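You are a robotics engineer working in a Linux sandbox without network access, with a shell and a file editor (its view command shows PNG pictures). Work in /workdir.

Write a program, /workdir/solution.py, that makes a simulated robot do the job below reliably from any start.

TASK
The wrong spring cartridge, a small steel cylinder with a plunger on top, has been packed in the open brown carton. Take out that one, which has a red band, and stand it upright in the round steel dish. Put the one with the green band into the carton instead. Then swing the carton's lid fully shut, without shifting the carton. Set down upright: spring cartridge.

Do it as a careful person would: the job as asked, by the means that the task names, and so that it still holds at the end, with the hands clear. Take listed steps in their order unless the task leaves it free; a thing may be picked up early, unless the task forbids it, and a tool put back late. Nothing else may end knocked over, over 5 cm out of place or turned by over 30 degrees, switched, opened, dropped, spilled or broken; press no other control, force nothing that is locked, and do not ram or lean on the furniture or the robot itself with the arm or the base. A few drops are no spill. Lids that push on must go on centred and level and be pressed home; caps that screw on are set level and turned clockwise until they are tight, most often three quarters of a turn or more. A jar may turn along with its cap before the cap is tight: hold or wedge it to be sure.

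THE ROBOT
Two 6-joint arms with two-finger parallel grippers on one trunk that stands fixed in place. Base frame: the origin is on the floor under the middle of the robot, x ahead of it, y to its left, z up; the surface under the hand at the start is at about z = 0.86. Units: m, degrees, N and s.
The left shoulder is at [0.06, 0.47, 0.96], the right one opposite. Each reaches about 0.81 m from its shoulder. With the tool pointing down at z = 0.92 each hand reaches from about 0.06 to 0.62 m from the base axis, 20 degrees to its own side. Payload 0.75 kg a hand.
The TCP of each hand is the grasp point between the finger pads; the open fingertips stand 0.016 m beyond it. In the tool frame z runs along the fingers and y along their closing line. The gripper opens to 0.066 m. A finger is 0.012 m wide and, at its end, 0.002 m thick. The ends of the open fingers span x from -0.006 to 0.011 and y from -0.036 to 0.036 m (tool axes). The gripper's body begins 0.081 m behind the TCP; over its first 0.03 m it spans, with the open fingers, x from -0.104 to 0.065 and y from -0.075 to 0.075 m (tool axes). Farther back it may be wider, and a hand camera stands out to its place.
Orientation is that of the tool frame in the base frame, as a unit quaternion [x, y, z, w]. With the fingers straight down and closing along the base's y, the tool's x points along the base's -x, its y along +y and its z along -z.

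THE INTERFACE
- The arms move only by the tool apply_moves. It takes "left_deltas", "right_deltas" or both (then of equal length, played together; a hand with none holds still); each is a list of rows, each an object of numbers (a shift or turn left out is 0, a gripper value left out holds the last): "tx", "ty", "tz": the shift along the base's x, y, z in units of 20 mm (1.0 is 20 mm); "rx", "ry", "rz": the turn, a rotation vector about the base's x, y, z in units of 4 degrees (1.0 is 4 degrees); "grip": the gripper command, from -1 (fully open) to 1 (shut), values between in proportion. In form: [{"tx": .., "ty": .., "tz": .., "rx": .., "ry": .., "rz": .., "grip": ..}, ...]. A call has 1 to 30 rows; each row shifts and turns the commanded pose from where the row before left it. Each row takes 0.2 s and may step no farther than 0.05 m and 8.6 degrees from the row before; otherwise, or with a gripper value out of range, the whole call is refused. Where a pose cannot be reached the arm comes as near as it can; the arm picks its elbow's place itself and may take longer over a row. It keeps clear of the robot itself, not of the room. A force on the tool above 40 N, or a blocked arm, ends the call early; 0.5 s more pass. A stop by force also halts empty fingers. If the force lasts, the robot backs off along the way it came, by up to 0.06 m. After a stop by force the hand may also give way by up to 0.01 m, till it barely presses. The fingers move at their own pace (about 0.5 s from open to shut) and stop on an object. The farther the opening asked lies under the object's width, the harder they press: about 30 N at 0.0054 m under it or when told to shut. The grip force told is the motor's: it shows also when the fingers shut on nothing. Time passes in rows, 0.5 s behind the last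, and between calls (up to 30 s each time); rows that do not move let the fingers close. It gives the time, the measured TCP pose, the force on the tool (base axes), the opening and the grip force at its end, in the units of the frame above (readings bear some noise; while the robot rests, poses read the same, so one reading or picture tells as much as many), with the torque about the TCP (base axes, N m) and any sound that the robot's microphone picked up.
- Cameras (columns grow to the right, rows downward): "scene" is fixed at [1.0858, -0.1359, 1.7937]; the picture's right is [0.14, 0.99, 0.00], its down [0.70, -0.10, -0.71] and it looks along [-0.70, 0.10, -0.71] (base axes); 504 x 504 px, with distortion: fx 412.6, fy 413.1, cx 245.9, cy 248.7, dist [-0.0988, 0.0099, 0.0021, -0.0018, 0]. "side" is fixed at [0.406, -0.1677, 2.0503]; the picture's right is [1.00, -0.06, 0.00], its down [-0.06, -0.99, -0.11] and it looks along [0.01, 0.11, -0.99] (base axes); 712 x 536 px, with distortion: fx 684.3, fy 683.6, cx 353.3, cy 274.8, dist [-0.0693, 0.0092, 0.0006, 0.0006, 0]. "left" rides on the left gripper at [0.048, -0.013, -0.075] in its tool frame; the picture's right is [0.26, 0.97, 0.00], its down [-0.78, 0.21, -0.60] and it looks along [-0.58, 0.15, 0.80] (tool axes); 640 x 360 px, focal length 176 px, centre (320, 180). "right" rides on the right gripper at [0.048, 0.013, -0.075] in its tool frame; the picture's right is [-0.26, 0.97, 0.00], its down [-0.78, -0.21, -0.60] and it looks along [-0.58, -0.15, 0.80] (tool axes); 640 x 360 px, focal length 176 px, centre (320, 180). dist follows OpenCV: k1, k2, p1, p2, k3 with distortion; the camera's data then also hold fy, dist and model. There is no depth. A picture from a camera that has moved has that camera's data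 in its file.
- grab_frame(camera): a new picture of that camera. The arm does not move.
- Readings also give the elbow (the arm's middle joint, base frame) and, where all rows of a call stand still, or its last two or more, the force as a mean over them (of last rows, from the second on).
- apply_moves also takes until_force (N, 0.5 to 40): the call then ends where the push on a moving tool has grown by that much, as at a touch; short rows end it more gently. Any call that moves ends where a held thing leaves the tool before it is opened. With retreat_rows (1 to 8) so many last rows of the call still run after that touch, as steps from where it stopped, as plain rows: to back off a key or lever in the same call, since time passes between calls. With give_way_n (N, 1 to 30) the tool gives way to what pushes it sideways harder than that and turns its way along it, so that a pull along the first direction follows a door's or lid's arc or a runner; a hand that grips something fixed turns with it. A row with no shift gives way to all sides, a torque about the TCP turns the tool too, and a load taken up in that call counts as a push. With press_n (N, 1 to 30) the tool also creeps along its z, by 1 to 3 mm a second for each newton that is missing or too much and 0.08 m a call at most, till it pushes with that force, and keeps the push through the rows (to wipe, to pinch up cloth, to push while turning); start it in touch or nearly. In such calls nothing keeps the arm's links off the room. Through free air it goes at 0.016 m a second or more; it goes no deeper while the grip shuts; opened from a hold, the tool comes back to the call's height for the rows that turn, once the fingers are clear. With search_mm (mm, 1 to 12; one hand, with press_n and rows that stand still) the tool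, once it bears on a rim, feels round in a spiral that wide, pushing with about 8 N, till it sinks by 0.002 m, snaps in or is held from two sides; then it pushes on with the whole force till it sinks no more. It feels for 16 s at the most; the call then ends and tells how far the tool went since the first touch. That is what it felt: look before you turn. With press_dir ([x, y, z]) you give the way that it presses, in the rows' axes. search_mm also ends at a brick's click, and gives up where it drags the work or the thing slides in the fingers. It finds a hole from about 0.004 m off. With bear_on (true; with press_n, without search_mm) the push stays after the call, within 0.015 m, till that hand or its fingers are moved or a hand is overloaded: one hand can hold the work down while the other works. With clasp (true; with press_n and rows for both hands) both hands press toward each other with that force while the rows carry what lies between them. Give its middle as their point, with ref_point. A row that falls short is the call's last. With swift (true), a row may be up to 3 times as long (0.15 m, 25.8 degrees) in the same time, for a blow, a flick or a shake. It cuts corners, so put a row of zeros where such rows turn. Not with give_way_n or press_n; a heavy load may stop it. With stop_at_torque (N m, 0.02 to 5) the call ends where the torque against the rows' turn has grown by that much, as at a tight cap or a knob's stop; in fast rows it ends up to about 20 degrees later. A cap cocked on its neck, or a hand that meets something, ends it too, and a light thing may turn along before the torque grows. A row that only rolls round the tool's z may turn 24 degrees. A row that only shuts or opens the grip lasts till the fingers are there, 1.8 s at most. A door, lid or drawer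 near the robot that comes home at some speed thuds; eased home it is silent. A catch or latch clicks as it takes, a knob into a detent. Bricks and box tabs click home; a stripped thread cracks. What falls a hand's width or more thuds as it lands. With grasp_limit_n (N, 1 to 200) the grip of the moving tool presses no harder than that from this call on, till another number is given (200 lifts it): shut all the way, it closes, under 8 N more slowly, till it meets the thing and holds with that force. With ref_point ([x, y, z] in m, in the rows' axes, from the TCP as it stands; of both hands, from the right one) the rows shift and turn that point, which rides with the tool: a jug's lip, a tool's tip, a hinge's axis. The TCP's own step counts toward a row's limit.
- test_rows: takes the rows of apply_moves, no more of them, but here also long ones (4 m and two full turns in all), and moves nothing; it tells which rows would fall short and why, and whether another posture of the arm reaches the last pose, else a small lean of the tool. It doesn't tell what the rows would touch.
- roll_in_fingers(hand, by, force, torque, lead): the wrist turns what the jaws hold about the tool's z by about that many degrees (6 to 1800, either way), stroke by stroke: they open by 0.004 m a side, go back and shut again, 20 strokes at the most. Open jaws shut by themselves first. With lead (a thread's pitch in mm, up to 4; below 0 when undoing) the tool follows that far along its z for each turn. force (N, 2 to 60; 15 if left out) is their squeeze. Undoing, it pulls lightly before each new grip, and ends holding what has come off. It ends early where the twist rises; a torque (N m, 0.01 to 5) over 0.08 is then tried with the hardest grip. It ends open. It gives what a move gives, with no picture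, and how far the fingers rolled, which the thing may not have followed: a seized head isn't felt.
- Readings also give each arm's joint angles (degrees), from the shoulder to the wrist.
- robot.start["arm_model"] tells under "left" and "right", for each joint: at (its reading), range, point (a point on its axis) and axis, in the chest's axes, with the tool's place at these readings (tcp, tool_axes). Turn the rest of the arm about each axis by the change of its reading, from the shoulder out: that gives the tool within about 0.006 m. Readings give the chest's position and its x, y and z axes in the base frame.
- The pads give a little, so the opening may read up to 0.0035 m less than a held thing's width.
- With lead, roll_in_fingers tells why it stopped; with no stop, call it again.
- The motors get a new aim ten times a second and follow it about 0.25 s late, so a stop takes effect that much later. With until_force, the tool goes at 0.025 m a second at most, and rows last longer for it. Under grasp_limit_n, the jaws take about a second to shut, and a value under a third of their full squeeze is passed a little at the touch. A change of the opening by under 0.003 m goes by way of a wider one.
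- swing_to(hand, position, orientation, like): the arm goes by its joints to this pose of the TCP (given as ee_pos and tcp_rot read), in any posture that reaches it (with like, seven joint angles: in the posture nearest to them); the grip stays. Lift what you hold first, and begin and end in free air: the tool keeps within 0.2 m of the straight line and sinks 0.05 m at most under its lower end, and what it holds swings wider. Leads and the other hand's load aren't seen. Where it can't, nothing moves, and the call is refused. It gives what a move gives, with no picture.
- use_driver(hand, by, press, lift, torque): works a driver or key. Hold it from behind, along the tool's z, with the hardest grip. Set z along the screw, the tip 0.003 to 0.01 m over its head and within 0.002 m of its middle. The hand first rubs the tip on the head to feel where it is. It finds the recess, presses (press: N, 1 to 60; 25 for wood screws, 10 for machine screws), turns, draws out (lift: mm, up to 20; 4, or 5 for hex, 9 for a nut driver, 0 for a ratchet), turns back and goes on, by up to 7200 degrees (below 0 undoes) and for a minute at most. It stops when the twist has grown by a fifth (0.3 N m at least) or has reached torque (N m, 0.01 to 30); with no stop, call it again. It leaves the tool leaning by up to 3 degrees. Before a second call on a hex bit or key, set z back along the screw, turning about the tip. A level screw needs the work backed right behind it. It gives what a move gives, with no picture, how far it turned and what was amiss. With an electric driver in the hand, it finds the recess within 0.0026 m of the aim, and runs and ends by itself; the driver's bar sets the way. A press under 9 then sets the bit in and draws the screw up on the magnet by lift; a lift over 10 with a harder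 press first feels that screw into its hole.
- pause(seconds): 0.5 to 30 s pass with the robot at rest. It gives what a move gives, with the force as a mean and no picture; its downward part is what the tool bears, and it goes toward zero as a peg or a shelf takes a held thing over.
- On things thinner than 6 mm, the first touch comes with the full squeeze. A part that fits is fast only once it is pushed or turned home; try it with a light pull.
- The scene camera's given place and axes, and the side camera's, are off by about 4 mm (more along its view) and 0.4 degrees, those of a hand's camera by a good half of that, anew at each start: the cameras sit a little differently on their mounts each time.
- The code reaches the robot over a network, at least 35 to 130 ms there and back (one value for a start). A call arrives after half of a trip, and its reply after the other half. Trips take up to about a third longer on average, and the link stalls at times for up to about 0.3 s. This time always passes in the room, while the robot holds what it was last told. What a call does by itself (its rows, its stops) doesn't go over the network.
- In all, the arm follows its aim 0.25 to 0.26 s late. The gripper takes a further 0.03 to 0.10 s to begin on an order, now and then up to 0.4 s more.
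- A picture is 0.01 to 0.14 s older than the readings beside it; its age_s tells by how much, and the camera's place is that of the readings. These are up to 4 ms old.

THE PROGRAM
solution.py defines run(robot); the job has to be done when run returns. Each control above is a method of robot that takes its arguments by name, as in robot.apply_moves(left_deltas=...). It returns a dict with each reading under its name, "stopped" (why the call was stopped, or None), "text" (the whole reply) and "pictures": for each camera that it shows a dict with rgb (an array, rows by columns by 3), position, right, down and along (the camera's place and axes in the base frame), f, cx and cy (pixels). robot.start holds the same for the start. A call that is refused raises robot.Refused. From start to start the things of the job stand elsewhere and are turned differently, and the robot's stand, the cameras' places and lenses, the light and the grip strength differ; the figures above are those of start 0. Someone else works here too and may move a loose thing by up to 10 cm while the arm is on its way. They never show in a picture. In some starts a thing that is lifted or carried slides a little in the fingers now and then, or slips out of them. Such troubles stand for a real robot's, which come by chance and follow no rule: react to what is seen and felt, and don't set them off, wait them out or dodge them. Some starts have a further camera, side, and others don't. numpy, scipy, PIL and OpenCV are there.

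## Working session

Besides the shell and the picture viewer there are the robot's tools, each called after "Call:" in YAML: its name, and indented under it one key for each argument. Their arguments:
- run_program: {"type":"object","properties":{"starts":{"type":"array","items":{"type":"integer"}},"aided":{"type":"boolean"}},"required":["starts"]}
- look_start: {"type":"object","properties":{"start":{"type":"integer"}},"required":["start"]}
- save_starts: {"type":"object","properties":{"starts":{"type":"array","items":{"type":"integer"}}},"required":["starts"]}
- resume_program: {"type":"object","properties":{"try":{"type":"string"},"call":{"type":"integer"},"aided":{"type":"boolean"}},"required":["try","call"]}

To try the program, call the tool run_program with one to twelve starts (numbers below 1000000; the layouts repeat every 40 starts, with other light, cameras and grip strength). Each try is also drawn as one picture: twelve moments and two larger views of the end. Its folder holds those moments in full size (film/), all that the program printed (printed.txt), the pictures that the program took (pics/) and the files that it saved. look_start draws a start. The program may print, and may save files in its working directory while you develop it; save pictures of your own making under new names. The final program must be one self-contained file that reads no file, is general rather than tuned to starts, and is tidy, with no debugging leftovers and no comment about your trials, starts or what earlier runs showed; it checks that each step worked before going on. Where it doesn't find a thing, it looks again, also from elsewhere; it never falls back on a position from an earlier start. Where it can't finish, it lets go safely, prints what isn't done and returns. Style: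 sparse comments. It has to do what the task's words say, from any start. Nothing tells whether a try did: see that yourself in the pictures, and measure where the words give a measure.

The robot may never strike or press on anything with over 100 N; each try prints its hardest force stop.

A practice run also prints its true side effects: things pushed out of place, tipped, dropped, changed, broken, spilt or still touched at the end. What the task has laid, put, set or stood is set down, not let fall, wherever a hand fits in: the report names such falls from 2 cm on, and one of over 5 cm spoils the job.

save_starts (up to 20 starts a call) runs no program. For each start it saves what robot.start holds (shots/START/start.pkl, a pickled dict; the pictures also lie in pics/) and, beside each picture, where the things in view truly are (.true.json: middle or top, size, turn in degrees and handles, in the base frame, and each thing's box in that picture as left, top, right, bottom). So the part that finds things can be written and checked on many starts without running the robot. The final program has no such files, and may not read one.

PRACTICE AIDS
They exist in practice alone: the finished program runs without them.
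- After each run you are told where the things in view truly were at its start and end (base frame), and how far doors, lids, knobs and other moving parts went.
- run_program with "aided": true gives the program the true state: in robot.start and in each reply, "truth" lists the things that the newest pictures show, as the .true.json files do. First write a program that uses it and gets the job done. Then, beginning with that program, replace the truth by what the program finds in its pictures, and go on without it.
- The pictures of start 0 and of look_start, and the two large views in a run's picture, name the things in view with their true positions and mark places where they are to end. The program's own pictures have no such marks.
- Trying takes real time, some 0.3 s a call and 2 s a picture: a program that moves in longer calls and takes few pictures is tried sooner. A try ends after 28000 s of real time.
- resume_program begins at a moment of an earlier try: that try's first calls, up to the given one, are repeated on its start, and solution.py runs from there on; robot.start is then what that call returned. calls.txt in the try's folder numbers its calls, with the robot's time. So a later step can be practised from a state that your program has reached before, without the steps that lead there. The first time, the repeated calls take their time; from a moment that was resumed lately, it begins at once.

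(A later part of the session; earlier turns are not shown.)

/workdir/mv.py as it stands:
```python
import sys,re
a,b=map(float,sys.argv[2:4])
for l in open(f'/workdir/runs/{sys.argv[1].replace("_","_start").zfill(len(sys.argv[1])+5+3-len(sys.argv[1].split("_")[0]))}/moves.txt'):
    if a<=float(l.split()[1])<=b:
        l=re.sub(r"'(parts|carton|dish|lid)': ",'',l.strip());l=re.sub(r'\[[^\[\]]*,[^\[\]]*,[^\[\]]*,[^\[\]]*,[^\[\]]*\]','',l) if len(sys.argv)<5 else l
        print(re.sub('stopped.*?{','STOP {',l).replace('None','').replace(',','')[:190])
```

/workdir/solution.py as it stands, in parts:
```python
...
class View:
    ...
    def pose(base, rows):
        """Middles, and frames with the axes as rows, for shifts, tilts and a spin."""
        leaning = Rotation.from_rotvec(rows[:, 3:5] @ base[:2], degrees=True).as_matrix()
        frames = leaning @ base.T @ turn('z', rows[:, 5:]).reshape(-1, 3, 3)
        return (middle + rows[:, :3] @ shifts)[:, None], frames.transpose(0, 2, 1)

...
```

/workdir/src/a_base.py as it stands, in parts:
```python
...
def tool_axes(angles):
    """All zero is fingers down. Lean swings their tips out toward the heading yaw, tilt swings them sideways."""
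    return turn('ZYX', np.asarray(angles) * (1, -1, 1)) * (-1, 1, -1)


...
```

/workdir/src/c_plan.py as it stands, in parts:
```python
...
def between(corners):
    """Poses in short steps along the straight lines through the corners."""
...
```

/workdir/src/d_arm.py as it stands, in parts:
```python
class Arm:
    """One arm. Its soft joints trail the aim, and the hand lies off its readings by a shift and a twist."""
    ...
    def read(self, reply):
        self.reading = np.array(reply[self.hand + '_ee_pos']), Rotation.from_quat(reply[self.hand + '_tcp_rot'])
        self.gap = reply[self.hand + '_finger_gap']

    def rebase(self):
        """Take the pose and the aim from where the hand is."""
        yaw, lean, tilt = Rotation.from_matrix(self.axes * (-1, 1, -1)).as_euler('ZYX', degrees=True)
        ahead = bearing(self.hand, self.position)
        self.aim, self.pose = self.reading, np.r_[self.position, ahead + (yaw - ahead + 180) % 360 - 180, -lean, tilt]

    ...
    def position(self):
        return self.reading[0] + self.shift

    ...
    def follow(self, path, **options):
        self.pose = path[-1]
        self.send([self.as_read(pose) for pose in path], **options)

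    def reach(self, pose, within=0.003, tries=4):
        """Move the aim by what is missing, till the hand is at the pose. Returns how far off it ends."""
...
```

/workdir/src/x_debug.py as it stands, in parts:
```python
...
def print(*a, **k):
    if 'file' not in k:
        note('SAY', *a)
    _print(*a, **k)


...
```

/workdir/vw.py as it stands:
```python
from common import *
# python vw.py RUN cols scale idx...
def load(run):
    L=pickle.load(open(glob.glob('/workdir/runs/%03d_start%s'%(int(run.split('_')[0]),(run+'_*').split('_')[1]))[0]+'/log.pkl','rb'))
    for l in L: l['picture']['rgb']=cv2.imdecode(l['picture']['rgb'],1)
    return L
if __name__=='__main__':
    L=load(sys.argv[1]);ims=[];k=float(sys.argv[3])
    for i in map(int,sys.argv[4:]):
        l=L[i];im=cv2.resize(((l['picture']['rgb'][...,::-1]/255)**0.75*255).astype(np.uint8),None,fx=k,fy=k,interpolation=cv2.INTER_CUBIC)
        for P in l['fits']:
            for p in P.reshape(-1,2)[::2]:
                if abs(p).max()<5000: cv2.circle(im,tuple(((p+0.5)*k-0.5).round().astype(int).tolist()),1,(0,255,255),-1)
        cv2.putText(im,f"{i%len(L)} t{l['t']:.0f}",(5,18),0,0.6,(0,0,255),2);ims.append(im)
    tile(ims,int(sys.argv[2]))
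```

View /workdir/v/a.png

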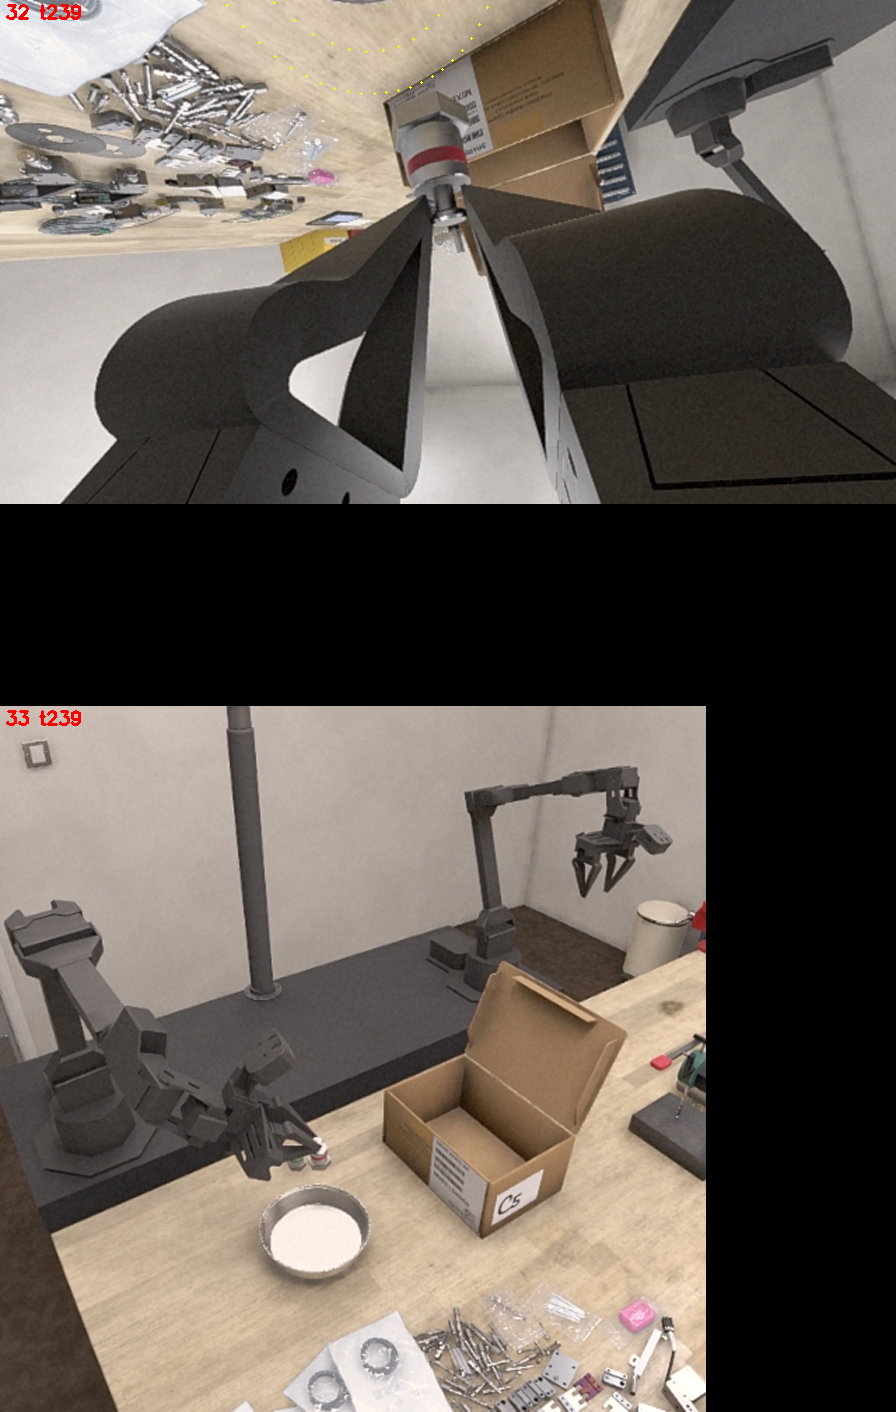

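```bash
cd /workdir && python br.py 20_45 0 420 | grep -E "^ *[0-9.]+ (#|BEGIN|SAY|choose|grip|touch)|reach off" | sed -E 's/call [0-9]+ //' | cut -c1-140 | awk 'NR>0' | grep -v side | head -100
```

```text
   0.0 BEGIN survey
   0.0 #0 scene {[([550, 51, 876], 0), ([357, -235, 873], 0)], [553, -142], [550, 50, 0.0], 110.1}
   8.4 #2 right {[([550, 51, 876], 0), ([357, -235, 873], 0)], [553, -142], [550, 50, 0.0], 110.1}
  14.5 #3 right {[([532, 17, 876], 0), ([357, -235, 873], 0)], [553, -142], [531, 15, -1.0], 112.2}
  19.5 #4 right {[([532, 17, 876], 0), ([357, -235, 873], 0)], [553, -142], [531, 15, -1.0], 112.2}
  19.5 choose ('r', 'head', 'dish', np.int64(2))
  19.5 BEGIN pick
  27.0 grip 0.046 0.0458 [ 498  -25 1027]
  29.7 #5 right {[([532, 17, 876], 0), ([357, -235, 873], 0)], [553, -142], [531, 15, -1.0], 112.2}
  36.1 #6 right {[([532, 17, 876], 0), ([357, -235, 873], 0)], [553, -142], [531, 15, -1.0], 112.2}
  40.4 #7 right {[([532, 17, 876], 0), ([357, -235, 873], 0)], [553, -142], [531, 15, -1.0], 112.2}
  45.0 #8 right {[([532, 17, 876], 0), ([357, -235, 873], 0)], [553, -142], [531, 15, -1.0], 112.2}
  49.9    reach off 5 [-1  1 -5] [530   9 908][ 55  27 -11]
  53.9 #9 right {[([532, 17, 876], 0), ([357, -235, 873], 0)], [553, -142], [531, 15, -1.0], 112.2}
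  58.8 #10 right {[([532, 17, 876], 0), ([357, -235, 873], 0)], [553, -142], [531, 15, -1.0], 112.2}
  61.2 grip 0 0.0129 [531   7 915]
  61.2 BEGIN put
  67.9    reach off 8 [ 0 -1 -8] [536  15 938][50 33 -9]
  80.1 #11 right {[([547, -134, 1017], 14), ([357, -235, 873], 0)], [553, -142], [531, 15, -1.0], 112.2}
  85.5 #12 right {[([558, -131, 971], 13), ([357, -235, 873], 0)], [553, -142], [531, 15, -1.0], 112.2}
  89.7 #13 right {[([555, -130, 929], 13), ([357, -235, 873], 0)], [553, -142], [531, 15, -1.0], 112.2}
  91.5 #14 right {[([553, -133, 899], 13), ([357, -235, 873], 0)], [553, -142], [531, 15, -1.0], 112.2}
  99.0 touch -1 load ([13, 0, 29], 28)
 100.5 grip 0.046 0.0458 [ 558 -144  915]
 100.5 BEGIN survey
 107.9 #15 scene {[([559, -130, 887], 0), ([357, -235, 873], 0)], [553, -142], [531, 15, -1.0], 112.2}
 114.9 #17 right {[([559, -130, 887], 0), ([357, -235, 873], 0)], [553, -142], [531, 15, -1.0], 112.2}
 114.9 BEGIN survey
 119.4 #18 scene {[([559, -130, 887], 0), ([357, -235, 873], 0)], [553, -142], [531, 15, -1.0], 112.2}
 124.8 #20 right {[([559, -130, 887], 0), ([357, -235, 873], 0)], [553, -142], [531, 15, -1.0], 112.2}
 124.8 choose ('r', 'body', 'stand', np.int64(15))
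 124.8 BEGIN pick
 131.3 grip 0.046 0.0458 [ 294 -296 1020]
 133.9 #21 right {[([559, -130, 887], 0), ([357, -235, 873], 0)], [553, -142], [531, 15, -1.0], 112.2}
 137.8 #22 right {[([559, -130, 887], 0), ([357, -235, 873], 0)], [553, -142], [531, 15, -1.0], 112.2}
 139.6 #23 right {[([559, -130, 887], 0), ([344, -311, 873], 0)], [553, -142], [531, 15, -1.0], 112.2}
 139.6 SAY Trying again: the cartridge is out of sight.
 139.6 BEGIN survey
 146.3 #24 scene {[([559, -130, 887], 0), ([344, -311, 873], 0)], [553, -142], [531, 15, -1.0], 112.2}
 151.5 #26 right {[([559, -130, 887], 0), ([344, -311, 873], 0)], [553, -142], [531, 15, -1.0], 112.2}
 151.5 choose ('r', 'body', 'stand', np.int64(14))
 151.5 BEGIN pick
 158.3 grip 0.046 0.0458 [ 287 -291 1021]
 161.0 #27 right {[([559, -130, 887], 0), ([344, -311, 873], 0)], [553, -142], [531, 15, -1.0], 112.2}
 164.7 #28 right {[([559, -130, 887], 0), ([344, -311, 873], 0)], [553, -142], [531, 15, -1.0], 112.2}
 166.5 #29 right {[([559, -130, 887], 0), ([344, -311, 873], 0)], [553, -142], [531, 15, -1.0], 112.2}
 168.4 #30 right {[([559, -130, 887], 0), ([344, -311, 873], 0)], [553, -142], [531, 15, -1.0], 112.2}
 169.8 #31 right {[([559, -130, 887], 0), ([344, -311, 873], 0)], [553, -142], [531, 15, -1.0], 112.2}
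 171.7 grip 0 0.0213 [ 343 -310  888]
 171.7 BEGIN put
 179.2 #32 right {[([559, -130, 887], 0), ([391, -139, 1032], 2)], [553, -142], [531, 15, -1.0], 112.2}
 183.7 #33 right {[([559, -130, 887], 0), ([391, -140, 957], 2)], [553, -142], [531, 15, -1.0], 112.2}
 186.0 #34 right {[([559, -130, 887], 0), ([390, -141, 920], 2)], [553, -142], [531, 15, -1.0], 112.2}
 189.1 #35 right {[([559, -130, 887], 0), ([391, -135, 888], 1)], [553, -142], [531, 15, -1.0], 112.2}
 195.3 touch -1 load ([0, 0, 16], -1)
 196.7 grip 0.046 0.0458 [ 391 -137  888]
 196.7 BEGIN survey
 204.6 #36 scene {[([559, -130, 887], 0), ([391, -135, 873], 0)], [553, -142], [531, 15, -1.0], 112.2}
 210.2 #38 right {[([559, -130, 887], 0), ([391, -135, 873], 0)], [553, -142], [531, 15, -1.0], 112.2}
 210.2 choose ('l', 'body', 'carton', np.int64(-6))
 210.2 BEGIN pick
 218.8 grip 0.046 0.0458 [ 301  471 1158]
 229.5 #39 left {[([559, -130, 887], 0), ([391, -135, 873], 0)], [553, -142], [531, 15, -1.0], 112.2}
 235.0 #40 left {[([559, -130, 887], 0), ([391, -135, 873], 0)], [553, -142], [531, 15, -1.0], 112.2}
 243.1 #41 left {[([559, -130, 887], 0), ([391, -135, 873], 0)], [553, -142], [531, 15, -1.0], 112.2}
 247.2 #42 left {[([559, -130, 887], 0), ([391, -135, 873], 0)], [553, -142], [531, 15, -1.0], 112.2}
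 249.6 #43 left {[([559, -130, 887], 0), ([391, -135, 873], 0)], [553, -142], [531, 15, -1.0], 112.2}
 251.4 grip 0 0.0213 [ 388 -134  886]
 251.4 BEGIN put
 266.1    reach off 8 [ 0  0 -8] [ 389 -133  947][-28  48  -1]
 284.6 #44 left {[([559, -130, 887], 0), ([548, 4, 1046], 7)], [553, -142], [531, 15, -1.0], 112.2}
 297.9 #45 left {[([559, -130, 887], 0), ([551, 10, 962], 4)], [553, -142], [531, 15, -1.0], 112.2}
 302.7 #46 left {[([559, -130, 887], 0), ([542, 13, 924], 4)], [553, -142], [531, 15, -1.0], 112.2}
 309.3 #47 left {[([559, -130, 887], 0), ([542, 14, 896], 2)], [553, -142], [531, 15, -1.0], 112.2}
 318.8 touch 4 load ([-3, 2, 21], 52)
 320.2 grip 0.046 0.0462 [540  15 895]
 320.2 BEGIN survey
 342.6 #48 scene {[([559, -130, 887], 0), ([547, 15, 876], 0)], [553, -142], [531, 15, -1.0], 112.2}
 350.3 #50 right {[([559, -130, 887], 0), ([547, 15, 876], 0)], [553, -142], [531, 15, -1.0], 112.2}
 350.3 BEGIN survey
 356.0 #51 scene {[([559, -130, 887], 0), ([547, 15, 876], 0)], [553, -142], [531, 15, -1.0], 112.2}
 363.0 #53 right {[([559, -130, 887], 0), ([547, 15, 876], 0)], [553, -142], [531, 15, -1.0], 112.2}
 363.0 BEGIN survey
 367.7 #54 scene {[([559, -130, 887], 0), ([547, 15, 876], 0)], [553, -142], [531, 15, -1.0], 112.2}
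 367.7 BEGIN swing_lid
 371.0 grip 0 0.0 [ 298  470 1160]
 398.8 #56 right {[([559, -130, 887], 0), ([547, 15, 876], 0)], [553, -142], [531, 15, -1.0], 3.8}
 398.8 BEGIN press_lid
 400.8 grip 0 0.0 [ 476 -143 1077]
 411.9 touch 0 load None
 416.5 #57 right {[([559, -130, 887], 0), ([547, 15, 876], 0)], [553, -142], [531, 15, -1.0], -0.0}
```

```bash
cd /workdir && python - <<'E'
import glob,re,numpy as np
o=[]
for d in sorted(glob.glob('runs/0[12]*')):
    try: L=open(d+'/trace.txt').read()
    except: continue
    E=[np.linalg.norm([float(x) for x in m.split()]) for m in re.findall(r' E \[([^\]]*)\]',L)]
    if E: o.append((round(max(E),1),round(np.median(E),1),d[5:]))
o.sort(reverse=True);print(len(o));print(o[:25])
E
```

```text
54
[(np.float64(9.6), np.float64(8.9), '020_start51'), (np.float64(9.6), np.float64(8.6), '018_start11'), (np.float64(9.6), np.float64(7.1), '014_start8'), (np.float64(9.2), np.float64(6.6), '019_start15'), (np.float64(8.9), np.float64(7.5), '020_start47'), (np.float64(8.5), np.float64(7.6), '018_start26'), (np.float64(8.4), np.float64(7.6), '016_start7'), (np.float64(7.9), np.float64(4.1), '013_start3'), (np.float64(7.8), np.float64(5.2), '020_start76'), (np.float64(7.7), np.float64(6.8), '018_start2'), (np.float64(7.5), np.float64(2.4), '016_start10'), (np.float64(7.5), np.float64(1.9), '019_start17'), (np.float64(7.2), np.float64(2.9), '020_start49'), (np.float64(6.9), np.float64(4.4), '014_start3'), (np.float64(6.8), np.float64(6.0), '020_start74'), (np.float64(6.8), np.float64(1.8), '014_start1'), (np.float64(6.7), np.float64(5.4), '010_start2'), (np.float64(6.4), np.float64(2.4), '020_start71'), (np.float64(6.2), np.float64(4.6), '020_start75'), (np.float64(6.2), np.float64(4.3), '016_start32'), (np.float64(6.2), np.float64(2.1), '014_start20'),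 (np.float64(6.1), np.float64(4.8), '020_start45'), (np.float64(6.1), np.float64(4.6), '019_start21'), (np.float64(6.0), np.float64(4.1), '011_start6'), (np.float64(5.9), np.float64(4.2), '016_start5')]
```

```bash
cd /workdir && python br.py 20_45 0 20; python mv.py 20_45 0 20; cat runs/020_start45/printed.txt; sed -n 1,14p runs/020_start45/calls.txt | cut -c1-200; python vw.py 20_45 2 0.9 2 3 4 0
```

```text
   0.0 BEGIN survey
   0.0 #0 call 1 scene {[([550, 51, 876], 0), ([357, -235, 873], 0)], [553, -142], [550, 50, 0.0], 110.1}
   0.0 #1 call 2 side {[([550, 51, 876], 0), ([357, -235, 873], 0)], [553, -142], [550, 50, 0.0], 110.1}
   0.0 carton [550  50] [ -0.1 110. ] 0.77
   0.0 dish [ 552 -141] 0.76
   0.0    spots [[546, 56], [358, -236]]
   0.0    route right [ 488   -7 1023][47 32  0] 19 20
   8.4 #2 call 5 right {[([550, 51, 876], 0), ([357, -235, 873], 0)], [553, -142], [550, 50, 0.0], 110.1}
   8.4    at [ 487   -4 1024] want [ 488   -7 1023][47 32  0] dz 0 E [0. 0. 0.] gap 0.0661
   8.4    hand [-7 15  5] [-3.8 -2.4 -4.1] 0.65
   8.4    spots [[568, 42], [544, 24]]
   8.4    cart [555  34 883] moved [  9 -22   4] axis [ 0.  3. 57.] fit 0.71 red 0.3
   8.4    cart [558  35 879] moved [-10  -7   0] axis [ 1.  3. 57.] fit 0.68 red 0.3
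   8.4    cart [553  33 886] moved [9 9 7] axis [-0.  2. 57.] fit 0.73 red 0.3
   8.4    route right [ 290 -289 1023][38 32  0] 13 20
  14.5 #3 call 7 right {[([532, 17, 876], 0), ([357, -235, 873], 0)], [553, -142], [531, 15, -1.0], 112.2}
  14.5    at [ 290 -290 1021] want [ 290 -289 1023][38 32  0] dz 5 E [-3.8 -2.4 -4.1] gap 0.0661
  14.5    spots [[365, -241], [392, -226]]
  14.5    cart [ 361 -247  882] moved [  3 -11   6] axis [-0.  2. 57.] fit 0.64 red -0.21
  14.5 found green [ 365 -245  877] [ 0.  0. 10.] 0.64
  14.5    route right [ 497  -26 1027][45 32  0] 13 20
  19.5 #4 call 10 right {[([532, 17, 876], 0), ([357, -235, 873], 0)], [553, -142], [531, 15, -1.0], 112.2}
  19.5    at [ 498  -26 1028] want [ 497  -26 1027][45 32  0] dz 5 E [-3.8 -2.4 -4.1] gap 0.0661
  19.5    hand [18 29 -1] [-0.1  0.1  3.5] 0.7
  19.5    spots [[546, 12], [519, -3]]
  19.5    cart [540  10 874] moved [-17 -25  -5] axis [ 3.  3. 57.] fit 0.67 red 0.26
  19.5 found red [537   8 878] [ 0.  0. 10.] 0.67
  19.5    grasp right 0.0 -2 [534   6 891][ 64  23 -11]
  19.5    grasp left 0.0 -118 [531   7 890][ 0 38  1]
  19.5    grasp right 0.017 2 [534   6 908][ 59  24 -10]
  19.5    grasp left 0.017 -130 [531   7 907][ 1 40  0]
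  19.5    grasp right 0.0 -6 [534   6 891][ 64  23 -11]
  19.5    grasp left 0.0 -9 [531   8 890][-1 38  2]
  19.5    grasp right 0.017 -3 [534   6 908][ 59  24 -10]
  19.5    grasp left 0.017 -11 [531   9 907][ 2 41  0]
  19.5    grasp right 0.017 2 [534   6 908][ 59  24 -10]
  19.5 choose ('r', 'head', 'dish', np.int64(2))
  19.5 BEGIN pick

3 7.3 right 20 [ 486   -9 1015] 0.0661 0.1 [-16.1 -18.8 -7.7]   {[([550 51 876] 0) ([357 -235 873] 0)] [553 -142] [550 50 0.0] 110.1}
4 8.4 right 2 [ 487   -4 1024] 0.0661 0.0 [-19.2 -20.1 -7.9]   {[([550 51 876] 0) ([357 -235 873] 0)] [553 -142] [550 50 0.0] 110.1}
6 14.5 right 14 [ 290 -290 1016] 0.0661 0.0 [9.0 8.9 1.3]   {[([532 17 876] 0) ([357 -235 873] 0)] [553 -142] [531 15 -1.0] 112.2}
8 18.5 right 14 [ 496  -29 1013] 0.0661 0.0 [-17.3 -17.7 -7.3]   {[([532 17 876] 0) ([357 -235 873] 0)] [553 -142] [531 15 -1.0] 112.2}
9 19.5 right 2 [ 498  -26 1022] 0.0661 0.1 [-17.7 -17.7 -8.2]   {[([532 17 876] 0) ([357 -235 873] 0)] [553 -142] [531 15 -1.0] 112.2}
Trying again: the cartridge is out of sight.
Done.
1 0.3 s grab_frame
2 0.5 s grab_frame
3 7.3 s apply_moves
4 8.4 s apply_moves
5 8.5 s grab_frame
6 14.5 s apply_moves
7 14.6 s grab_frame
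8 18.5 s apply_moves
9 19.5 s apply_moves
10 19.6 s grab_frame
11 27.0 s apply_moves
12 28.7 s apply_moves
13 29.7 s apply_moves
14 29.8 s grab_frame
```

View /workdir/v/a.png

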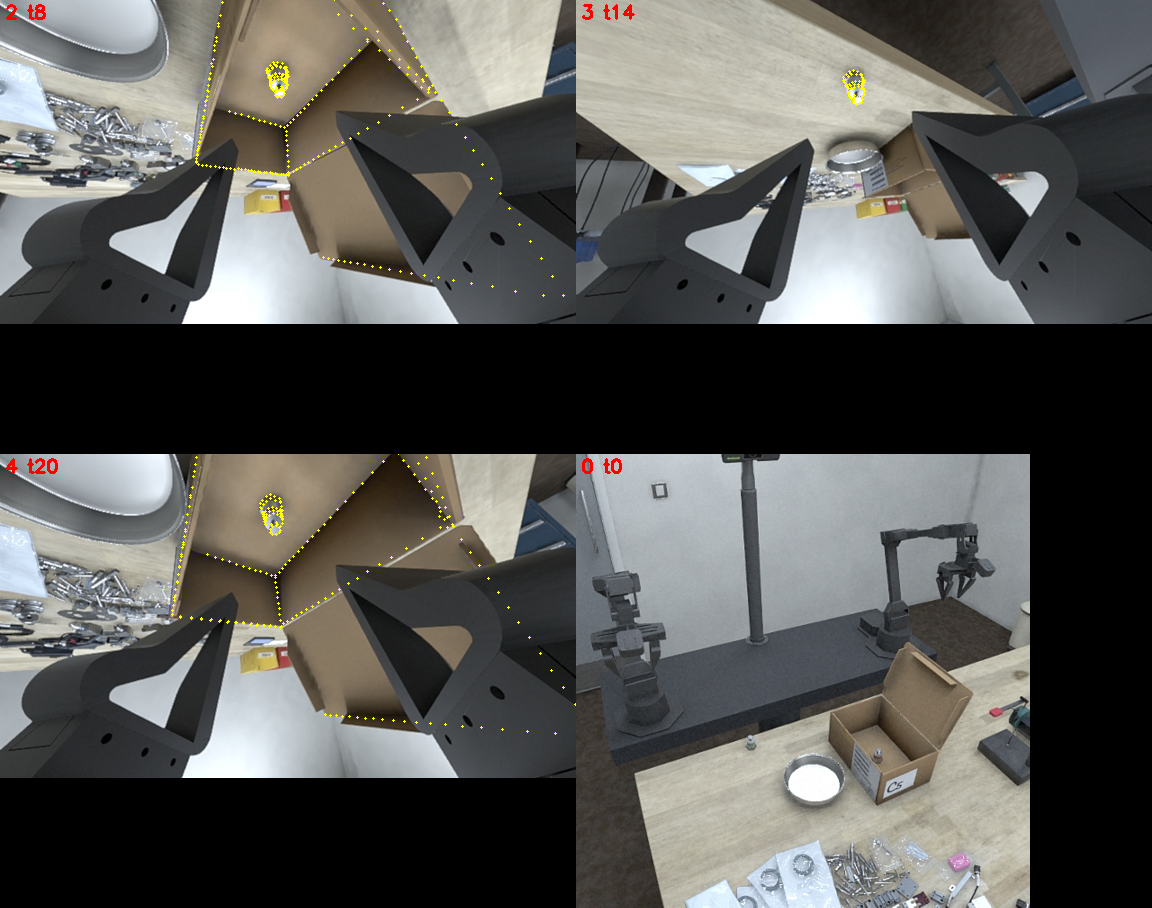

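```bash
cd /workdir && cp solution.py old/solution_020.py && cp -r src old/src_v20 && grep -n "joint\|\[" runs/020_start45/moves.txt | head -3 | cut -c1-220; cat src/a_base.py src/b_see.py src/b2_things.py src/b3_cart.py src/c_plan.py src/d_arm.py > solution.py && cat >> solution.py <<'E'

def show(r):
    print(r['t'], np.round(r['right_ee_pos'], 3), r['right_joint angles'], [(t['name'], np.round(t['centre'], 3).tolist()) for t in r['truth'] if t['name'] == 'parts carton'])

def run(robot):
    show(robot.start)
    a, b = np.array([.488, -.007, 1.023, 47, 32, 0]), np.array([.290, -.289, 1.023, 38, 32, 0])
    E = Rotation.from_rotvec([-3.8, -2.4, -4.1], degrees=True).as_matrix()
    aim = (a[:3] + (0.002, 0.002, 0.008), Rotation.from_matrix(tool_axes(a[3:])))
    rows = []
    for p in between([a, b]):
        new = (p[:3] - (0, 0, 0.005), Rotation.from_matrix(E.T @ tool_axes(p[3:])))
        v = np.r_[(new[0] - aim[0]) / 0.02, (new[1] * aim[1].inv()).as_rotvec(degrees=True) / 4]
        rows.append(dict(zip(('tx', 'ty', 'tz', 'rx', 'ry', 'rz'), v.tolist())))
        aim = new
    r = robot.apply_moves(right_deltas=rows)
    show(r)
    show(robot.grab_frame(camera='scene'))
E
```

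```text
1:3 7.3 right 20 [ 486   -9 1015] 0.0661 0.1 [-16.1, -18.8, -7.7] [47.4, 36.0, 0.0, 50.7, -0.5, 62.1, 0.4] None {'parts': [([550, 51, 876], 0), ([357, -235, 873], 0)], 'dish': [553, -142], 'carton': [550, 50, 0.0], 'lid'
2:4 8.4 right 2 [ 487   -4 1024] 0.0661 0.0 [-19.2, -20.1, -7.9] [47.4, 36.7, 0.0, 48.0, 0.4, 63.2, -0.2] None {'parts': [([550, 51, 876], 0), ([357, -235, 873], 0)], 'dish': [553, -142], 'carton': [550, 50, 0.0], 'lid':
3:6 14.5 right 14 [ 290 -290 1016] 0.0661 0.0 [9.0, 8.9, 1.3] [31.9, -31.3, 0.0, 133.5, 12.3, 47.2, -15.0] None {'parts': [([532, 17, 876], 0), ([357, -235, 873], 0)], 'dish': [553, -142], 'carton': [531, 15, -1.0], 'lid
```

Call:
resume_program:
  try: "020_start45"
  call: 5
  aided: true

```text
start 45: the program crashed; ended at 12 s after 2 calls; force stops 0; side effects: none; picture: runs/021_start45/film.png
truly, at the start (base frame, m): spring cartridge middle [0.55, 0.051, 0.876], turned -90.0 degrees; dish top [0.553, -0.142, 0.874], turned -77.0 degrees; spring cartridge middle [0.357, -0.235, 0.873], turned -18.0 degrees; parts carton middle [0.55, 0.05, 0.916], turned 0.0 degrees; carton lid middle [0.55, 0.161, 1.054], turned to 110.1 degrees (shut 0.0, open 175.0); cartridge plunger middle [0.357, -0.235, 0.892], slid to -0.0 (shut 0.0, open 0.009); carton tuck flap middle [0.55, 0.177, 1.128], turned to -4.0 degrees (shut -4.0, open 35.0); lifting lever middle [0.679, 0.321, 1.044], turned to 0.0 degrees (shut 0.0, open 30.0); gauge zero key middle [0.679, 0.385, 0.985], slid to -0.0 (shut 0.0, open 0.002); gauge spindle middle [0.689, 0.385, 0.998], slid to -0.0 (shut 0.0, open 0.03)
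truly, at the end (base frame, m): spring cartridge middle [0.535, 0.021, 0.876], turned -91.0 degrees; dish top [0.553, -0.142, 0.874], turned -77.0 degrees; spring cartridge middle [0.357, -0.235, 0.873], turned -18.0 degrees; parts carton middle [0.535, 0.019, 0.916], turned -1.0 degrees; carton lid middle [0.536, 0.132, 1.053], turned to 111.5 degrees (shut 0.0, open 175.0); cartridge plunger middle [0.357, -0.235, 0.892], slid to -0.0 (shut 0.0, open 0.009); steel parts dish middle [0.553, -0.142, 0.881], turned -77.0 degrees; carton tuck flap middle [0.537, 0.149, 1.127], turned to -4.0 degrees (shut -4.0, open 35.0); cartridge plunger middle [0.535, 0.021, 0.895], slid to -0.0 (shut 0.0, open 0.009); lifting lever middle [0.679, 0.321, 1.044], turned to 0.0 degrees (shut 0.0, open 30.0); gauge zero key middle [0.679, 0.385, 0.985], slid to -0.0 (shut 0.0, open 0.002); gauge spindle middle [0.689, 0.385, 0.998], slid to -0.0 (shut 0.0, open 0.03)
truly, parts that move: carton lid turns from 0 (shut) to 175 (open) degrees: 110.1 at the start, 110.1 to 111.5 on the way, 111.5 at the end; cartridge plunger slides from 0 (shut) to 9 (open) mm: -0 at the start, -0 to -0 on the way, -0 at the end; carton tuck flap turns from -4 (shut) to 35 (open) degrees: -4 at the start, -4 to -4 on the way, -4 at the end; lifting lever turns from 0 (shut) to 30 (open) degrees: 0 at the start, 0 to 0 on the way, 0 at the end; gauge zero key slides from 0 (shut) to 2 (open) mm: -0 at the start, -0 to -0 on the way, -0 at the end; gauge spindle slides from 0 (shut) to 30 (open) mm: -0 at the start, -0 to -0 on the way, -0 at the end
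8.5 [ 0.488 -0.004  1.024] [47.4, 36.7, 0.0, 48.0, 0.4, 63.2, -0.2] [('parts carton', [0.55, 0.05, 0.916])]
11.7 [ 0.289 -0.289  1.016] [31.6, -31.8, 0.0, 134.0, 13.7, 46.6, -16.4] [('parts carton', [0.535, 0.019, 0.916])]
Traceback (most recent call last):
  File "solution.py", line 774, in run
    show(robot.grab_frame(camera='scene'))
    ~~~~^^^^^^^^^^^^^^^^^^^^^^^^^^^^^^^^^^
  File "solution.py", line 759, in show
    print(r['t'], np.round(r['right_ee_pos'], 3), r['right_joint angles'], [(t['name'], np.round(t['centre'], 3).tolist()) for t in r['truth'] if t['name'] == 'parts carton'])
          ~^^^^^
KeyError: 't'
```

```bash
cd /workdir && ls runs/021_start45/film runs/021_start45; python -c "
from PIL import Image;import glob
print([Image.open(f).size for f in sorted(glob.glob('runs/021_start45/film/*'))])"
```

```text
runs/021_start45:
calls.txt
film
film.png
pics
printed.txt
solution.py

runs/021_start45/film:
00_0s.png
01_0s.png
02_7s.png
03_7s.png
04_7s.png
05_7s.png
06_12s.png
07_12s.png
08_12s.png
09_12s.png
10_12s.png
11_12s.png
[(640, 400), (640, 400), (640, 400), (640, 400), (640, 400), (640, 400), (640, 400), (640, 400), (640, 400), (640, 400), (640, 400), (640, 400)]
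```

View /workdir/runs/021_start45/film.png

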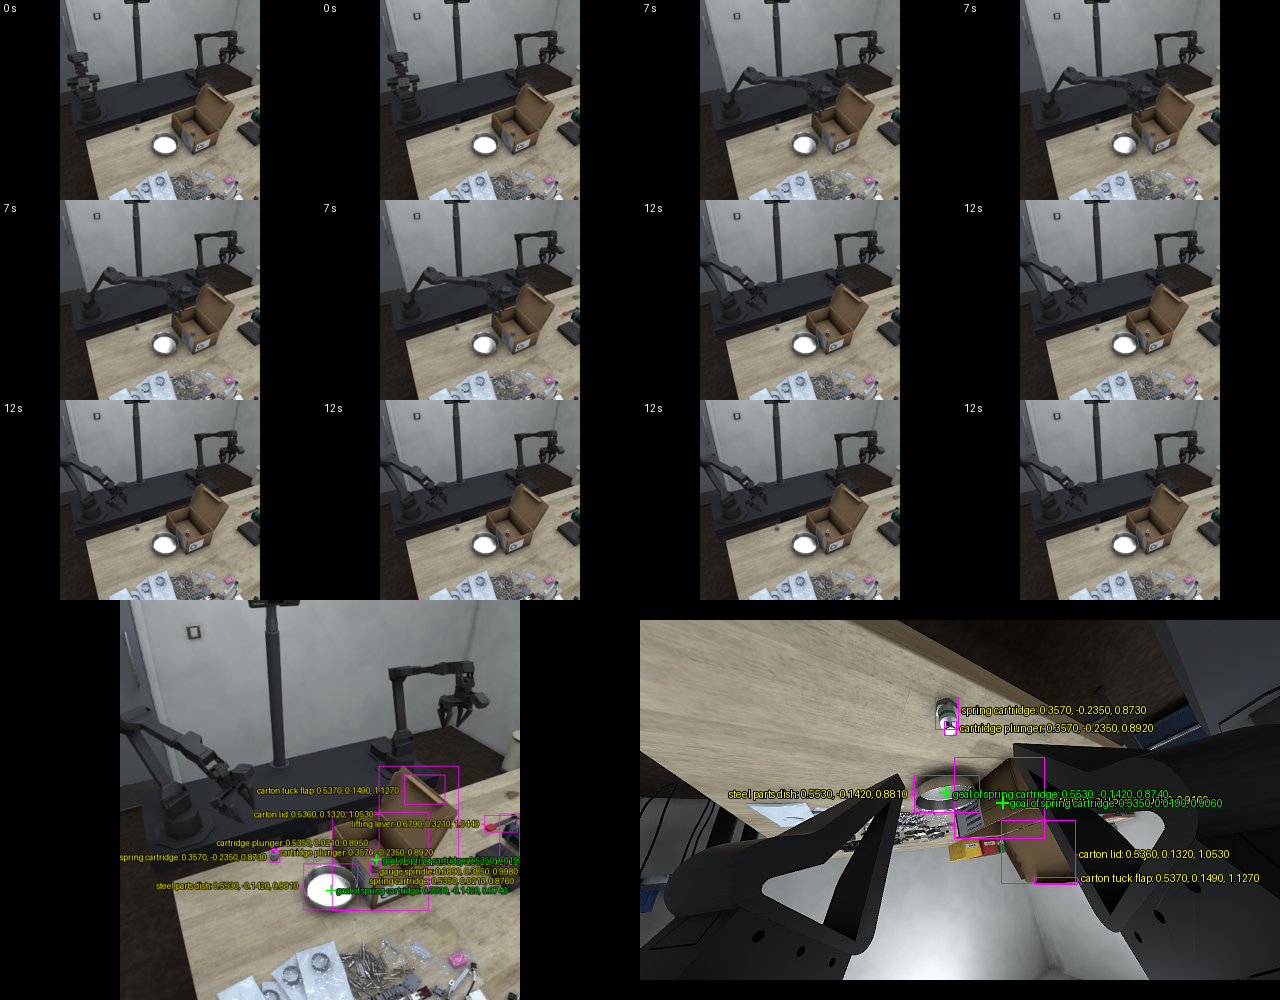

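```bash
cd /workdir && cat src/a_base.py src/b_see.py src/b2_things.py src/b3_cart.py src/c_plan.py src/d_arm.py > solution.py && cat >> solution.py <<'E'

class R:
    def __init__(s, robot): s.r = robot; s.start = robot.start
    def apply_moves(s, **k):
        s.last = s.r.apply_moves(**k); return s.last

def carton(robot):
    return np.array([t['centre'][:2] for t in robot.last['truth'] if t['name'] == 'parts carton'][0])

def run(robot):
    robot = R(robot)
    arm = Arm.__new__(Arm)
    arm.robot, arm.hand, arm.load = robot, 'right', None
    arm.shift, arm.twist = np.array([0, 0, 0.005]), Rotation.from_rotvec([-3.8, -2.4, -4.1], degrees=True).as_matrix()
    arm.read(robot.start); arm.rebase()
    arm.follow([arm.pose + (0, 0, 0.06, 0, 0, 0)])
    for step in (0.01, 0.018, 0.035):
        for z in np.arange(1.06, 1.0, -0.008):
            c = carton(robot)
            a = np.r_[c + (-.062, -.057), z, 47, 32, 0]
            b = a + (-0.1, -0.14, 0, -4, 0, 0)
            arm.follow([arm.pose + (0, 0, 0.05, 0, 0, 0), a + (0, 0, 0.03, 0, 0, 0), a], step=0.02)
            arm.reach(a, 0.004)
            c1 = carton(robot); z0 = arm.position[2]; lead = arm.aim[0][2] - arm.reading[0][2]
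            arm.follow(between([a, b]), step=step)
            d = carton(robot) - c1
            print(step, round(z, 3), 'z0', round(z0, 3), 'lead', round(lead, 3), 'end', round(arm.position[2], 3), 'pre', (1000 * (c1 - c)).round(), 'moved', (1000 * d).round())
            if np.linalg.norm(d) > 0.001: break
E
```

```text
(no output)
```

Call:
resume_program:
  try: "020_start45"
  call: 5
  aided: true

```text
start 45: the program ran to its end; ended at 209 s after 143 calls; force stops 0; side effects: none; picture: runs/022_start45/film.png
truly, at the start (base frame, m): spring cartridge middle [0.55, 0.051, 0.876], turned -90.0 degrees; dish top [0.553, -0.142, 0.874], turned -77.0 degrees; spring cartridge middle [0.357, -0.235, 0.873], turned -18.0 degrees; parts carton middle [0.55, 0.05, 0.916], turned 0.0 degrees; carton lid middle [0.55, 0.161, 1.054], turned to 110.1 degrees (shut 0.0, open 175.0); cartridge plunger middle [0.357, -0.235, 0.892], slid to -0.0 (shut 0.0, open 0.009); carton tuck flap middle [0.55, 0.177, 1.128], turned to -4.0 degrees (shut -4.0, open 35.0); lifting lever middle [0.679, 0.321, 1.044], turned to 0.0 degrees (shut 0.0, open 30.0); gauge zero key middle [0.679, 0.385, 0.985], slid to -0.0 (shut 0.0, open 0.002); gauge spindle middle [0.689, 0.385, 0.998], slid to -0.0 (shut 0.0, open 0.03)
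truly, at the end (base frame, m): spring cartridge middle [0.55, 0.051, 0.876], turned -90.0 degrees; dish top [0.553, -0.142, 0.874], turned -77.0 degrees; spring cartridge middle [0.357, -0.235, 0.873], turned -18.0 degrees; parts carton middle [0.55, 0.05, 0.916], turned 0.0 degrees; carton lid middle [0.55, 0.161, 1.054], turned to 110.1 degrees (shut 0.0, open 175.0); carton tuck flap middle [0.55, 0.177, 1.128], turned to -4.0 degrees (shut -4.0, open 35.0); lifting lever middle [0.679, 0.321, 1.044], turned to 0.0 degrees (shut 0.0, open 30.0); gauge zero key middle [0.679, 0.385, 0.985], slid to -0.0 (shut 0.0, open 0.002); gauge spindle middle [0.689, 0.385, 0.998], slid to -0.0 (shut 0.0, open 0.03)
truly, parts that move: carton lid turns from 0 (shut) to 175 (open) degrees: 110.1 at the start, 110.1 to 110.1 on the way, 110.1 at the end; cartridge plunger slides from 0 (shut) to 9 (open) mm: -0 at the start, -0 to -0 on the way, -0 at the end; carton tuck flap turns from -4 (shut) to 35 (open) degrees: -4 at the start, -4 to -4 on the way, -4 at the end; lifting lever turns from 0 (shut) to 30 (open) degrees: 0 at the start, 0 to 0 on the way, 0 at the end; gauge zero key slides from 0 (shut) to 2 (open) mm: -0 at the start, -0 to -0 on the way, -0 at the end; gauge spindle slides from 0 (shut) to 30 (open) mm: -0 at the start, -0 to -0 on the way, -0 at the end
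0.01 1.06 z0 1.06 lead -0.011 end 1.086 pre [0. 0.] moved [0. 0.]
0.01 1.052 z0 1.079 lead -0.042 end 1.11 pre [0. 0.] moved [0. 0.]
0.01 1.044 z0 1.114 lead -0.084 end 1.146 pre [0. 0.] moved [0. 0.]
0.01 1.036 z0 1.153 lead -0.132 end 1.179 pre [0. 0.] moved [0. 0.]
0.01 1.028 z0 1.202 lead -0.189 end 1.214 pre [0. 0.] moved [0. 0.]
0.01 1.02 z0 1.231 lead -0.226 end 1.241 pre [0. 0.] moved [0. 0.]
0.01 1.012 z0 1.256 lead -0.259 end 1.269 pre [0. 0.] moved [0. 0.]
0.01 1.004 z0 1.277 lead -0.288 end 1.296 pre [0. 0.] moved [0. 0.]
0.018 1.06 z0 1.337 lead -0.292 end 1.362 pre [0. 0.] moved [0. 0.]
0.018 1.052 z0 1.353 lead -0.316 end 1.368 pre [0. 0.] moved [0. 0.]
0.018 1.044 z0 1.354 lead -0.325 end 1.37 pre [0. 0.] moved [0. 0.]
0.018 1.036 z0 1.354 lead -0.333 end 1.368 pre [0. 0.] moved [0. 0.]
0.018 1.028 z0 1.357 lead -0.344 end 1.371 pre [0. 0.] moved [0. 0.]
0.018 1.02 z0 1.357 lead -0.352 end 1.37 pre [0. 0.] moved [0. 0.]
0.018 1.012 z0 1.359 lead -0.362 end 1.372 pre [0. 0.] moved [0. 0.]
0.018 1.004 z0 1.361 lead -0.372 end 1.374 pre [0. 0.] moved [0. 0.]
0.035 1.06 z0 1.363 lead -0.318 end 1.376 pre [0. 0.] moved [0. 0.]
0.035 1.052 z0 1.383 lead -0.346 end 1.384 pre [0. 0.] moved [0. 0.]
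0.035 1.044 z0 1.373 lead -0.344 end 1.387 pre [0. 0.] moved [0. 0.]
0.035 1.036 z0 1.383 lead -0.362 end 1.397 pre [0. 0.] moved [0. 0.]
0.035 1.028 z0 1.392 lead -0.378 end 1.404 pre [0. 0.] moved [0. 0.]
0.035 1.02 z0 1.398 lead -0.393 end 1.412 pre [0. 0.] moved [0. 0.]
0.035 1.012 z0 1.412 lead -0.415 end 1.424 pre [0. 0.] moved [0. 0.]
0.035 1.004 z0 1.423 lead -0.434 end 1.434 pre [0. 0.] moved [0. 0.]
```

```bash
cd /workdir && python - <<'E'
s=open('solution.py').read()
s=s.replace("s.last = s.r.apply_moves(**k); return s.last","""s.last = s.r.apply_moves(**k)
        rows = k['right_deltas']
        s.sum = getattr(s, 'sum', np.array(s.start['right_ee_pos'])) + 0.02 * np.array([[r.get(c, 0) for c in ('tx', 'ty', 'tz')] for r in rows]).sum(0)
        print(len(rows), s.sum.round(3), np.round(s.last['right_ee_pos'], 3), s.last['right_joint angles'][1:4:2], s.last['text'][:230].split('t:')[0].replace('\\n', ' '))
        return s.last""").replace("(0.01, 0.018, 0.035)","(0.01,)").replace("np.arange(1.06, 1.0, -0.008)","(1.06, 1.052)")
open('solution.py','w').write(s)
E
```

```text
(no output)
```

Call:
resume_program:
  try: "020_start45"
  call: 5
  aided: true

```text
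start 45: the program ran to its end; ended at 30 s after 11 calls; force stops 0; side effects: none; picture: runs/023_start45/film.png
truly, at the start (base frame, m): spring cartridge middle [0.55, 0.051, 0.876], turned -90.0 degrees; dish top [0.553, -0.142, 0.874], turned -77.0 degrees; spring cartridge middle [0.357, -0.235, 0.873], turned -18.0 degrees; parts carton middle [0.55, 0.05, 0.916], turned 0.0 degrees; carton lid middle [0.55, 0.161, 1.054], turned to 110.1 degrees (shut 0.0, open 175.0); cartridge plunger middle [0.357, -0.235, 0.892], slid to -0.0 (shut 0.0, open 0.009); carton tuck flap middle [0.55, 0.177, 1.128], turned to -4.0 degrees (shut -4.0, open 35.0); lifting lever middle [0.679, 0.321, 1.044], turned to 0.0 degrees (shut 0.0, open 30.0); gauge zero key middle [0.679, 0.385, 0.985], slid to -0.0 (shut 0.0, open 0.002); gauge spindle middle [0.689, 0.385, 0.998], slid to -0.0 (shut 0.0, open 0.03)
truly, at the end (base frame, m): spring cartridge middle [0.55, 0.051, 0.876], turned -90.0 degrees; dish top [0.553, -0.142, 0.874], turned -77.0 degrees; spring cartridge middle [0.357, -0.235, 0.873], turned -18.0 degrees; parts carton middle [0.55, 0.05, 0.916], turned 0.0 degrees; carton lid middle [0.55, 0.161, 1.054], turned to 110.1 degrees (shut 0.0, open 175.0); cartridge plunger middle [0.357, -0.235, 0.892], slid to -0.0 (shut 0.0, open 0.009); steel parts dish middle [0.553, -0.142, 0.881], turned -77.0 degrees; cartridge plunger middle [0.55, 0.051, 0.895], slid to -0.0 (shut 0.0, open 0.009); carton tuck flap middle [0.55, 0.177, 1.128], turned to -4.0 degrees (shut -4.0, open 35.0); lifting lever middle [0.679, 0.321, 1.044], turned to 0.0 degrees (shut 0.0, open 30.0); gauge zero key middle [0.679, 0.385, 0.985], slid to -0.0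 (shut 0.0, open 0.002); bagged timing belt middle [0.716, -0.258, 0.867], turned -11.0 degrees; gauge spindle middle [0.689, 0.385, 0.998], slid to -0.0 (shut 0.0, open 0.03); short adjusting bolt middle [0.74, -0.19, 0.863], turned -112.0 degrees; hex spring post middle [0.746, -0.196, 0.863], turned -109.0 degrees; long adjusting screw middle [0.758, -0.156, 0.866], turned -33.0 degrees
truly, parts that move: carton lid turns from 0 (shut) to 175 (open) degrees: 110.1 at the start, 110.1 to 110.1 on the way, 110.1 at the end; cartridge plunger slides from 0 (shut) to 9 (open) mm: -0 at the start, -0 to -0 on the way, -0 at the end; carton tuck flap turns from -4 (shut) to 35 (open) degrees: -4 at the start, -4 to -4 on the way, -4 at the end; lifting lever turns from 0 (shut) to 30 (open) degrees: 0 at the start, 0 to 0 on the way, 0 at the end; gauge zero key slides from 0 (shut) to 2 (open) mm: -0 at the start, -0 to -0 on the way, -0 at the end; gauge spindle slides from 0 (shut) to 30 (open) mm: -0 at the start, -0 to -0 on the way, -0 at the end
3 [ 0.488 -0.004  1.084] [ 0.489 -0.002  1.085] [46.0, 18.8] 
9 [ 0.488 -0.007  1.055] [ 0.489 -0.003  1.089] [47.0, 15.8] 
3 [ 0.487 -0.011  1.04 ] [ 0.489 -0.005  1.051] [40.5, 35.5] 
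2 [ 0.486 -0.013  1.044] [ 0.488 -0.008  1.055] [36.6, 42.7] 
21 [ 0.388 -0.147  1.055] [ 0.388 -0.143  1.08 ] [0.4, 91.1] 
0.01 1.06 z0 1.06 lead -0.011 end 1.086 pre [0. 0.] moved [0. 0.]
15 [ 0.488 -0.007  1.047] [ 0.483 -0.014  1.112] [43.8, 17.5] 
3 [0.493 0.    1.032] [ 0.486 -0.004  1.096] [46.3, 16.2] 
2 [ 0.495 -0.002  1.032] [ 0.49  -0.007  1.093] [46.4, 16.3] 
2 [ 0.493 -0.002  1.032] [ 0.492 -0.005  1.073] [44.6, 23.6] 
2 [ 0.489 -0.005  1.032] [ 0.489 -0.009  1.074] [38.1, 36.2] 
21 [ 0.388 -0.147  1.047] [ 0.382 -0.15   1.104] [-1.8, 89.4] 
0.01 1.052 z0 1.079 lead -0.042 end 1.108 pre [0. 0.] moved [0. 0.]
```

```bash
cd /workdir && python - <<'E'
s=open('solution.py').read()
i=s.index("        rows = k['right_deltas']");j=s.index("        return s.last")
s=s[:i]+s[j:]
s=s.replace("for step in (0.01,)","for step in (0.01, 0.018, 0.035)").replace("in (1.06, 1.052)","in np.arange(1.044, 0.99, -0.007)")
s=s.replace("    arm.follow([arm.pose + (0, 0, 0.06, 0, 0, 0)])\n","    arm.aim = (arm.aim[0] + (0.002, 0.002, 0.008), arm.aim[1])\n")
s=s.replace("[arm.pose + (0, 0, 0.05, 0, 0, 0), a + (0, 0, 0.03, 0, 0, 0), a], step=0.02","[np.r_[arm.pose[:2], 1.04, arm.pose[3:]], np.r_[a[:2], 1.04, a[3:]], a], step=0.012")
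open('solution.py','w').write(s)
E
```

```text
(no output)
```

Call:
resume_program:
  try: "020_start45"
  call: 5
  aided: true

```text
start 45: the program crashed; ended at 9 s after 0 calls; force stops 0; side effects: none; picture: runs/024_start45/film.png
truly, at the start (base frame, m): spring cartridge middle [0.55, 0.051, 0.876], turned -90.0 degrees; dish top [0.553, -0.142, 0.874], turned -77.0 degrees; spring cartridge middle [0.357, -0.235, 0.873], turned -18.0 degrees; parts carton middle [0.55, 0.05, 0.916], turned 0.0 degrees; carton lid middle [0.55, 0.161, 1.054], turned to 110.1 degrees (shut 0.0, open 175.0); cartridge plunger middle [0.357, -0.235, 0.892], slid to -0.0 (shut 0.0, open 0.009); carton tuck flap middle [0.55, 0.177, 1.128], turned to -4.0 degrees (shut -4.0, open 35.0); lifting lever middle [0.679, 0.321, 1.044], turned to 0.0 degrees (shut 0.0, open 30.0); gauge zero key middle [0.679, 0.385, 0.985], slid to -0.0 (shut 0.0, open 0.002); gauge spindle middle [0.689, 0.385, 0.998], slid to -0.0 (shut 0.0, open 0.03)
truly, at the end (base frame, m): spring cartridge middle [0.55, 0.051, 0.876], turned -90.0 degrees; dish top [0.553, -0.142, 0.874], turned -77.0 degrees; spring cartridge middle [0.357, -0.235, 0.873], turned -18.0 degrees; parts carton middle [0.55, 0.05, 0.916], turned 0.0 degrees; carton lid middle [0.55, 0.161, 1.054], turned to 110.1 degrees (shut 0.0, open 175.0); cartridge plunger middle [0.55, 0.051, 0.895], slid to -0.0 (shut 0.0, open 0.009); carton tuck flap middle [0.55, 0.177, 1.128], turned to -4.0 degrees (shut -4.0, open 35.0); steel parts dish middle [0.553, -0.142, 0.881], turned -77.0 degrees; cartridge plunger middle [0.357, -0.235, 0.892], slid to -0.0 (shut 0.0, open 0.009); bagged adjusting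 bolt middle [0.773, -0.088, 0.865], turned -7.0 degrees; long adjusting screw middle [0.758, -0.156, 0.866], turned -33.0 degrees; short adjusting bolt middle [0.758, -0.164, 0.864], turned -25.0 degrees; short adjusting bolt middle [0.74, -0.19, 0.863], turned -112.0 degrees; round spring post middle [0.778, -0.134, 0.862], turned -174.0 degrees; bagged guide strips middle [0.806, -0.031, 0.864], turned 14.0 degrees; socket screw middle [0.755, -0.178, 0.862], turned 113.0 degrees
truly, parts that move: carton lid turns from 0 (shut) to 175 (open) degrees: 110.1 at the start, 110.1 to 110.1 on the way, 110.1 at the end; cartridge plunger slides from 0 (shut) to 9 (open) mm: -0 at the start, -0 to -0 on the way, -0 at the end; carton tuck flap turns from -4 (shut) to 35 (open) degrees: -4 at the start, -4 to -4 on the way, -4 at the end; lifting lever turns from 0 (shut) to 30 (open) degrees: 0 at the start, 0 to 0 on the way, 0 at the end; gauge zero key slides from 0 (shut) to 2 (open) mm: -0 at the start, -0 to -0 on the way, -0 at the end; gauge spindle slides from 0 (shut) to 30 (open) mm: -0 at the start, -0 to -0 on the way, -0 at the end
Traceback (most recent call last):
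  File "solution.py", line 776, in run
    c = carton(robot)
  File "solution.py", line 765, in carton
    return np.array([t['centre'][:2] for t in robot.last['truth'] if t['name'] == 'parts carton'][0])
                                              ^^^^^^^^^^
AttributeError: 'R' object has no attribute 'last'
```

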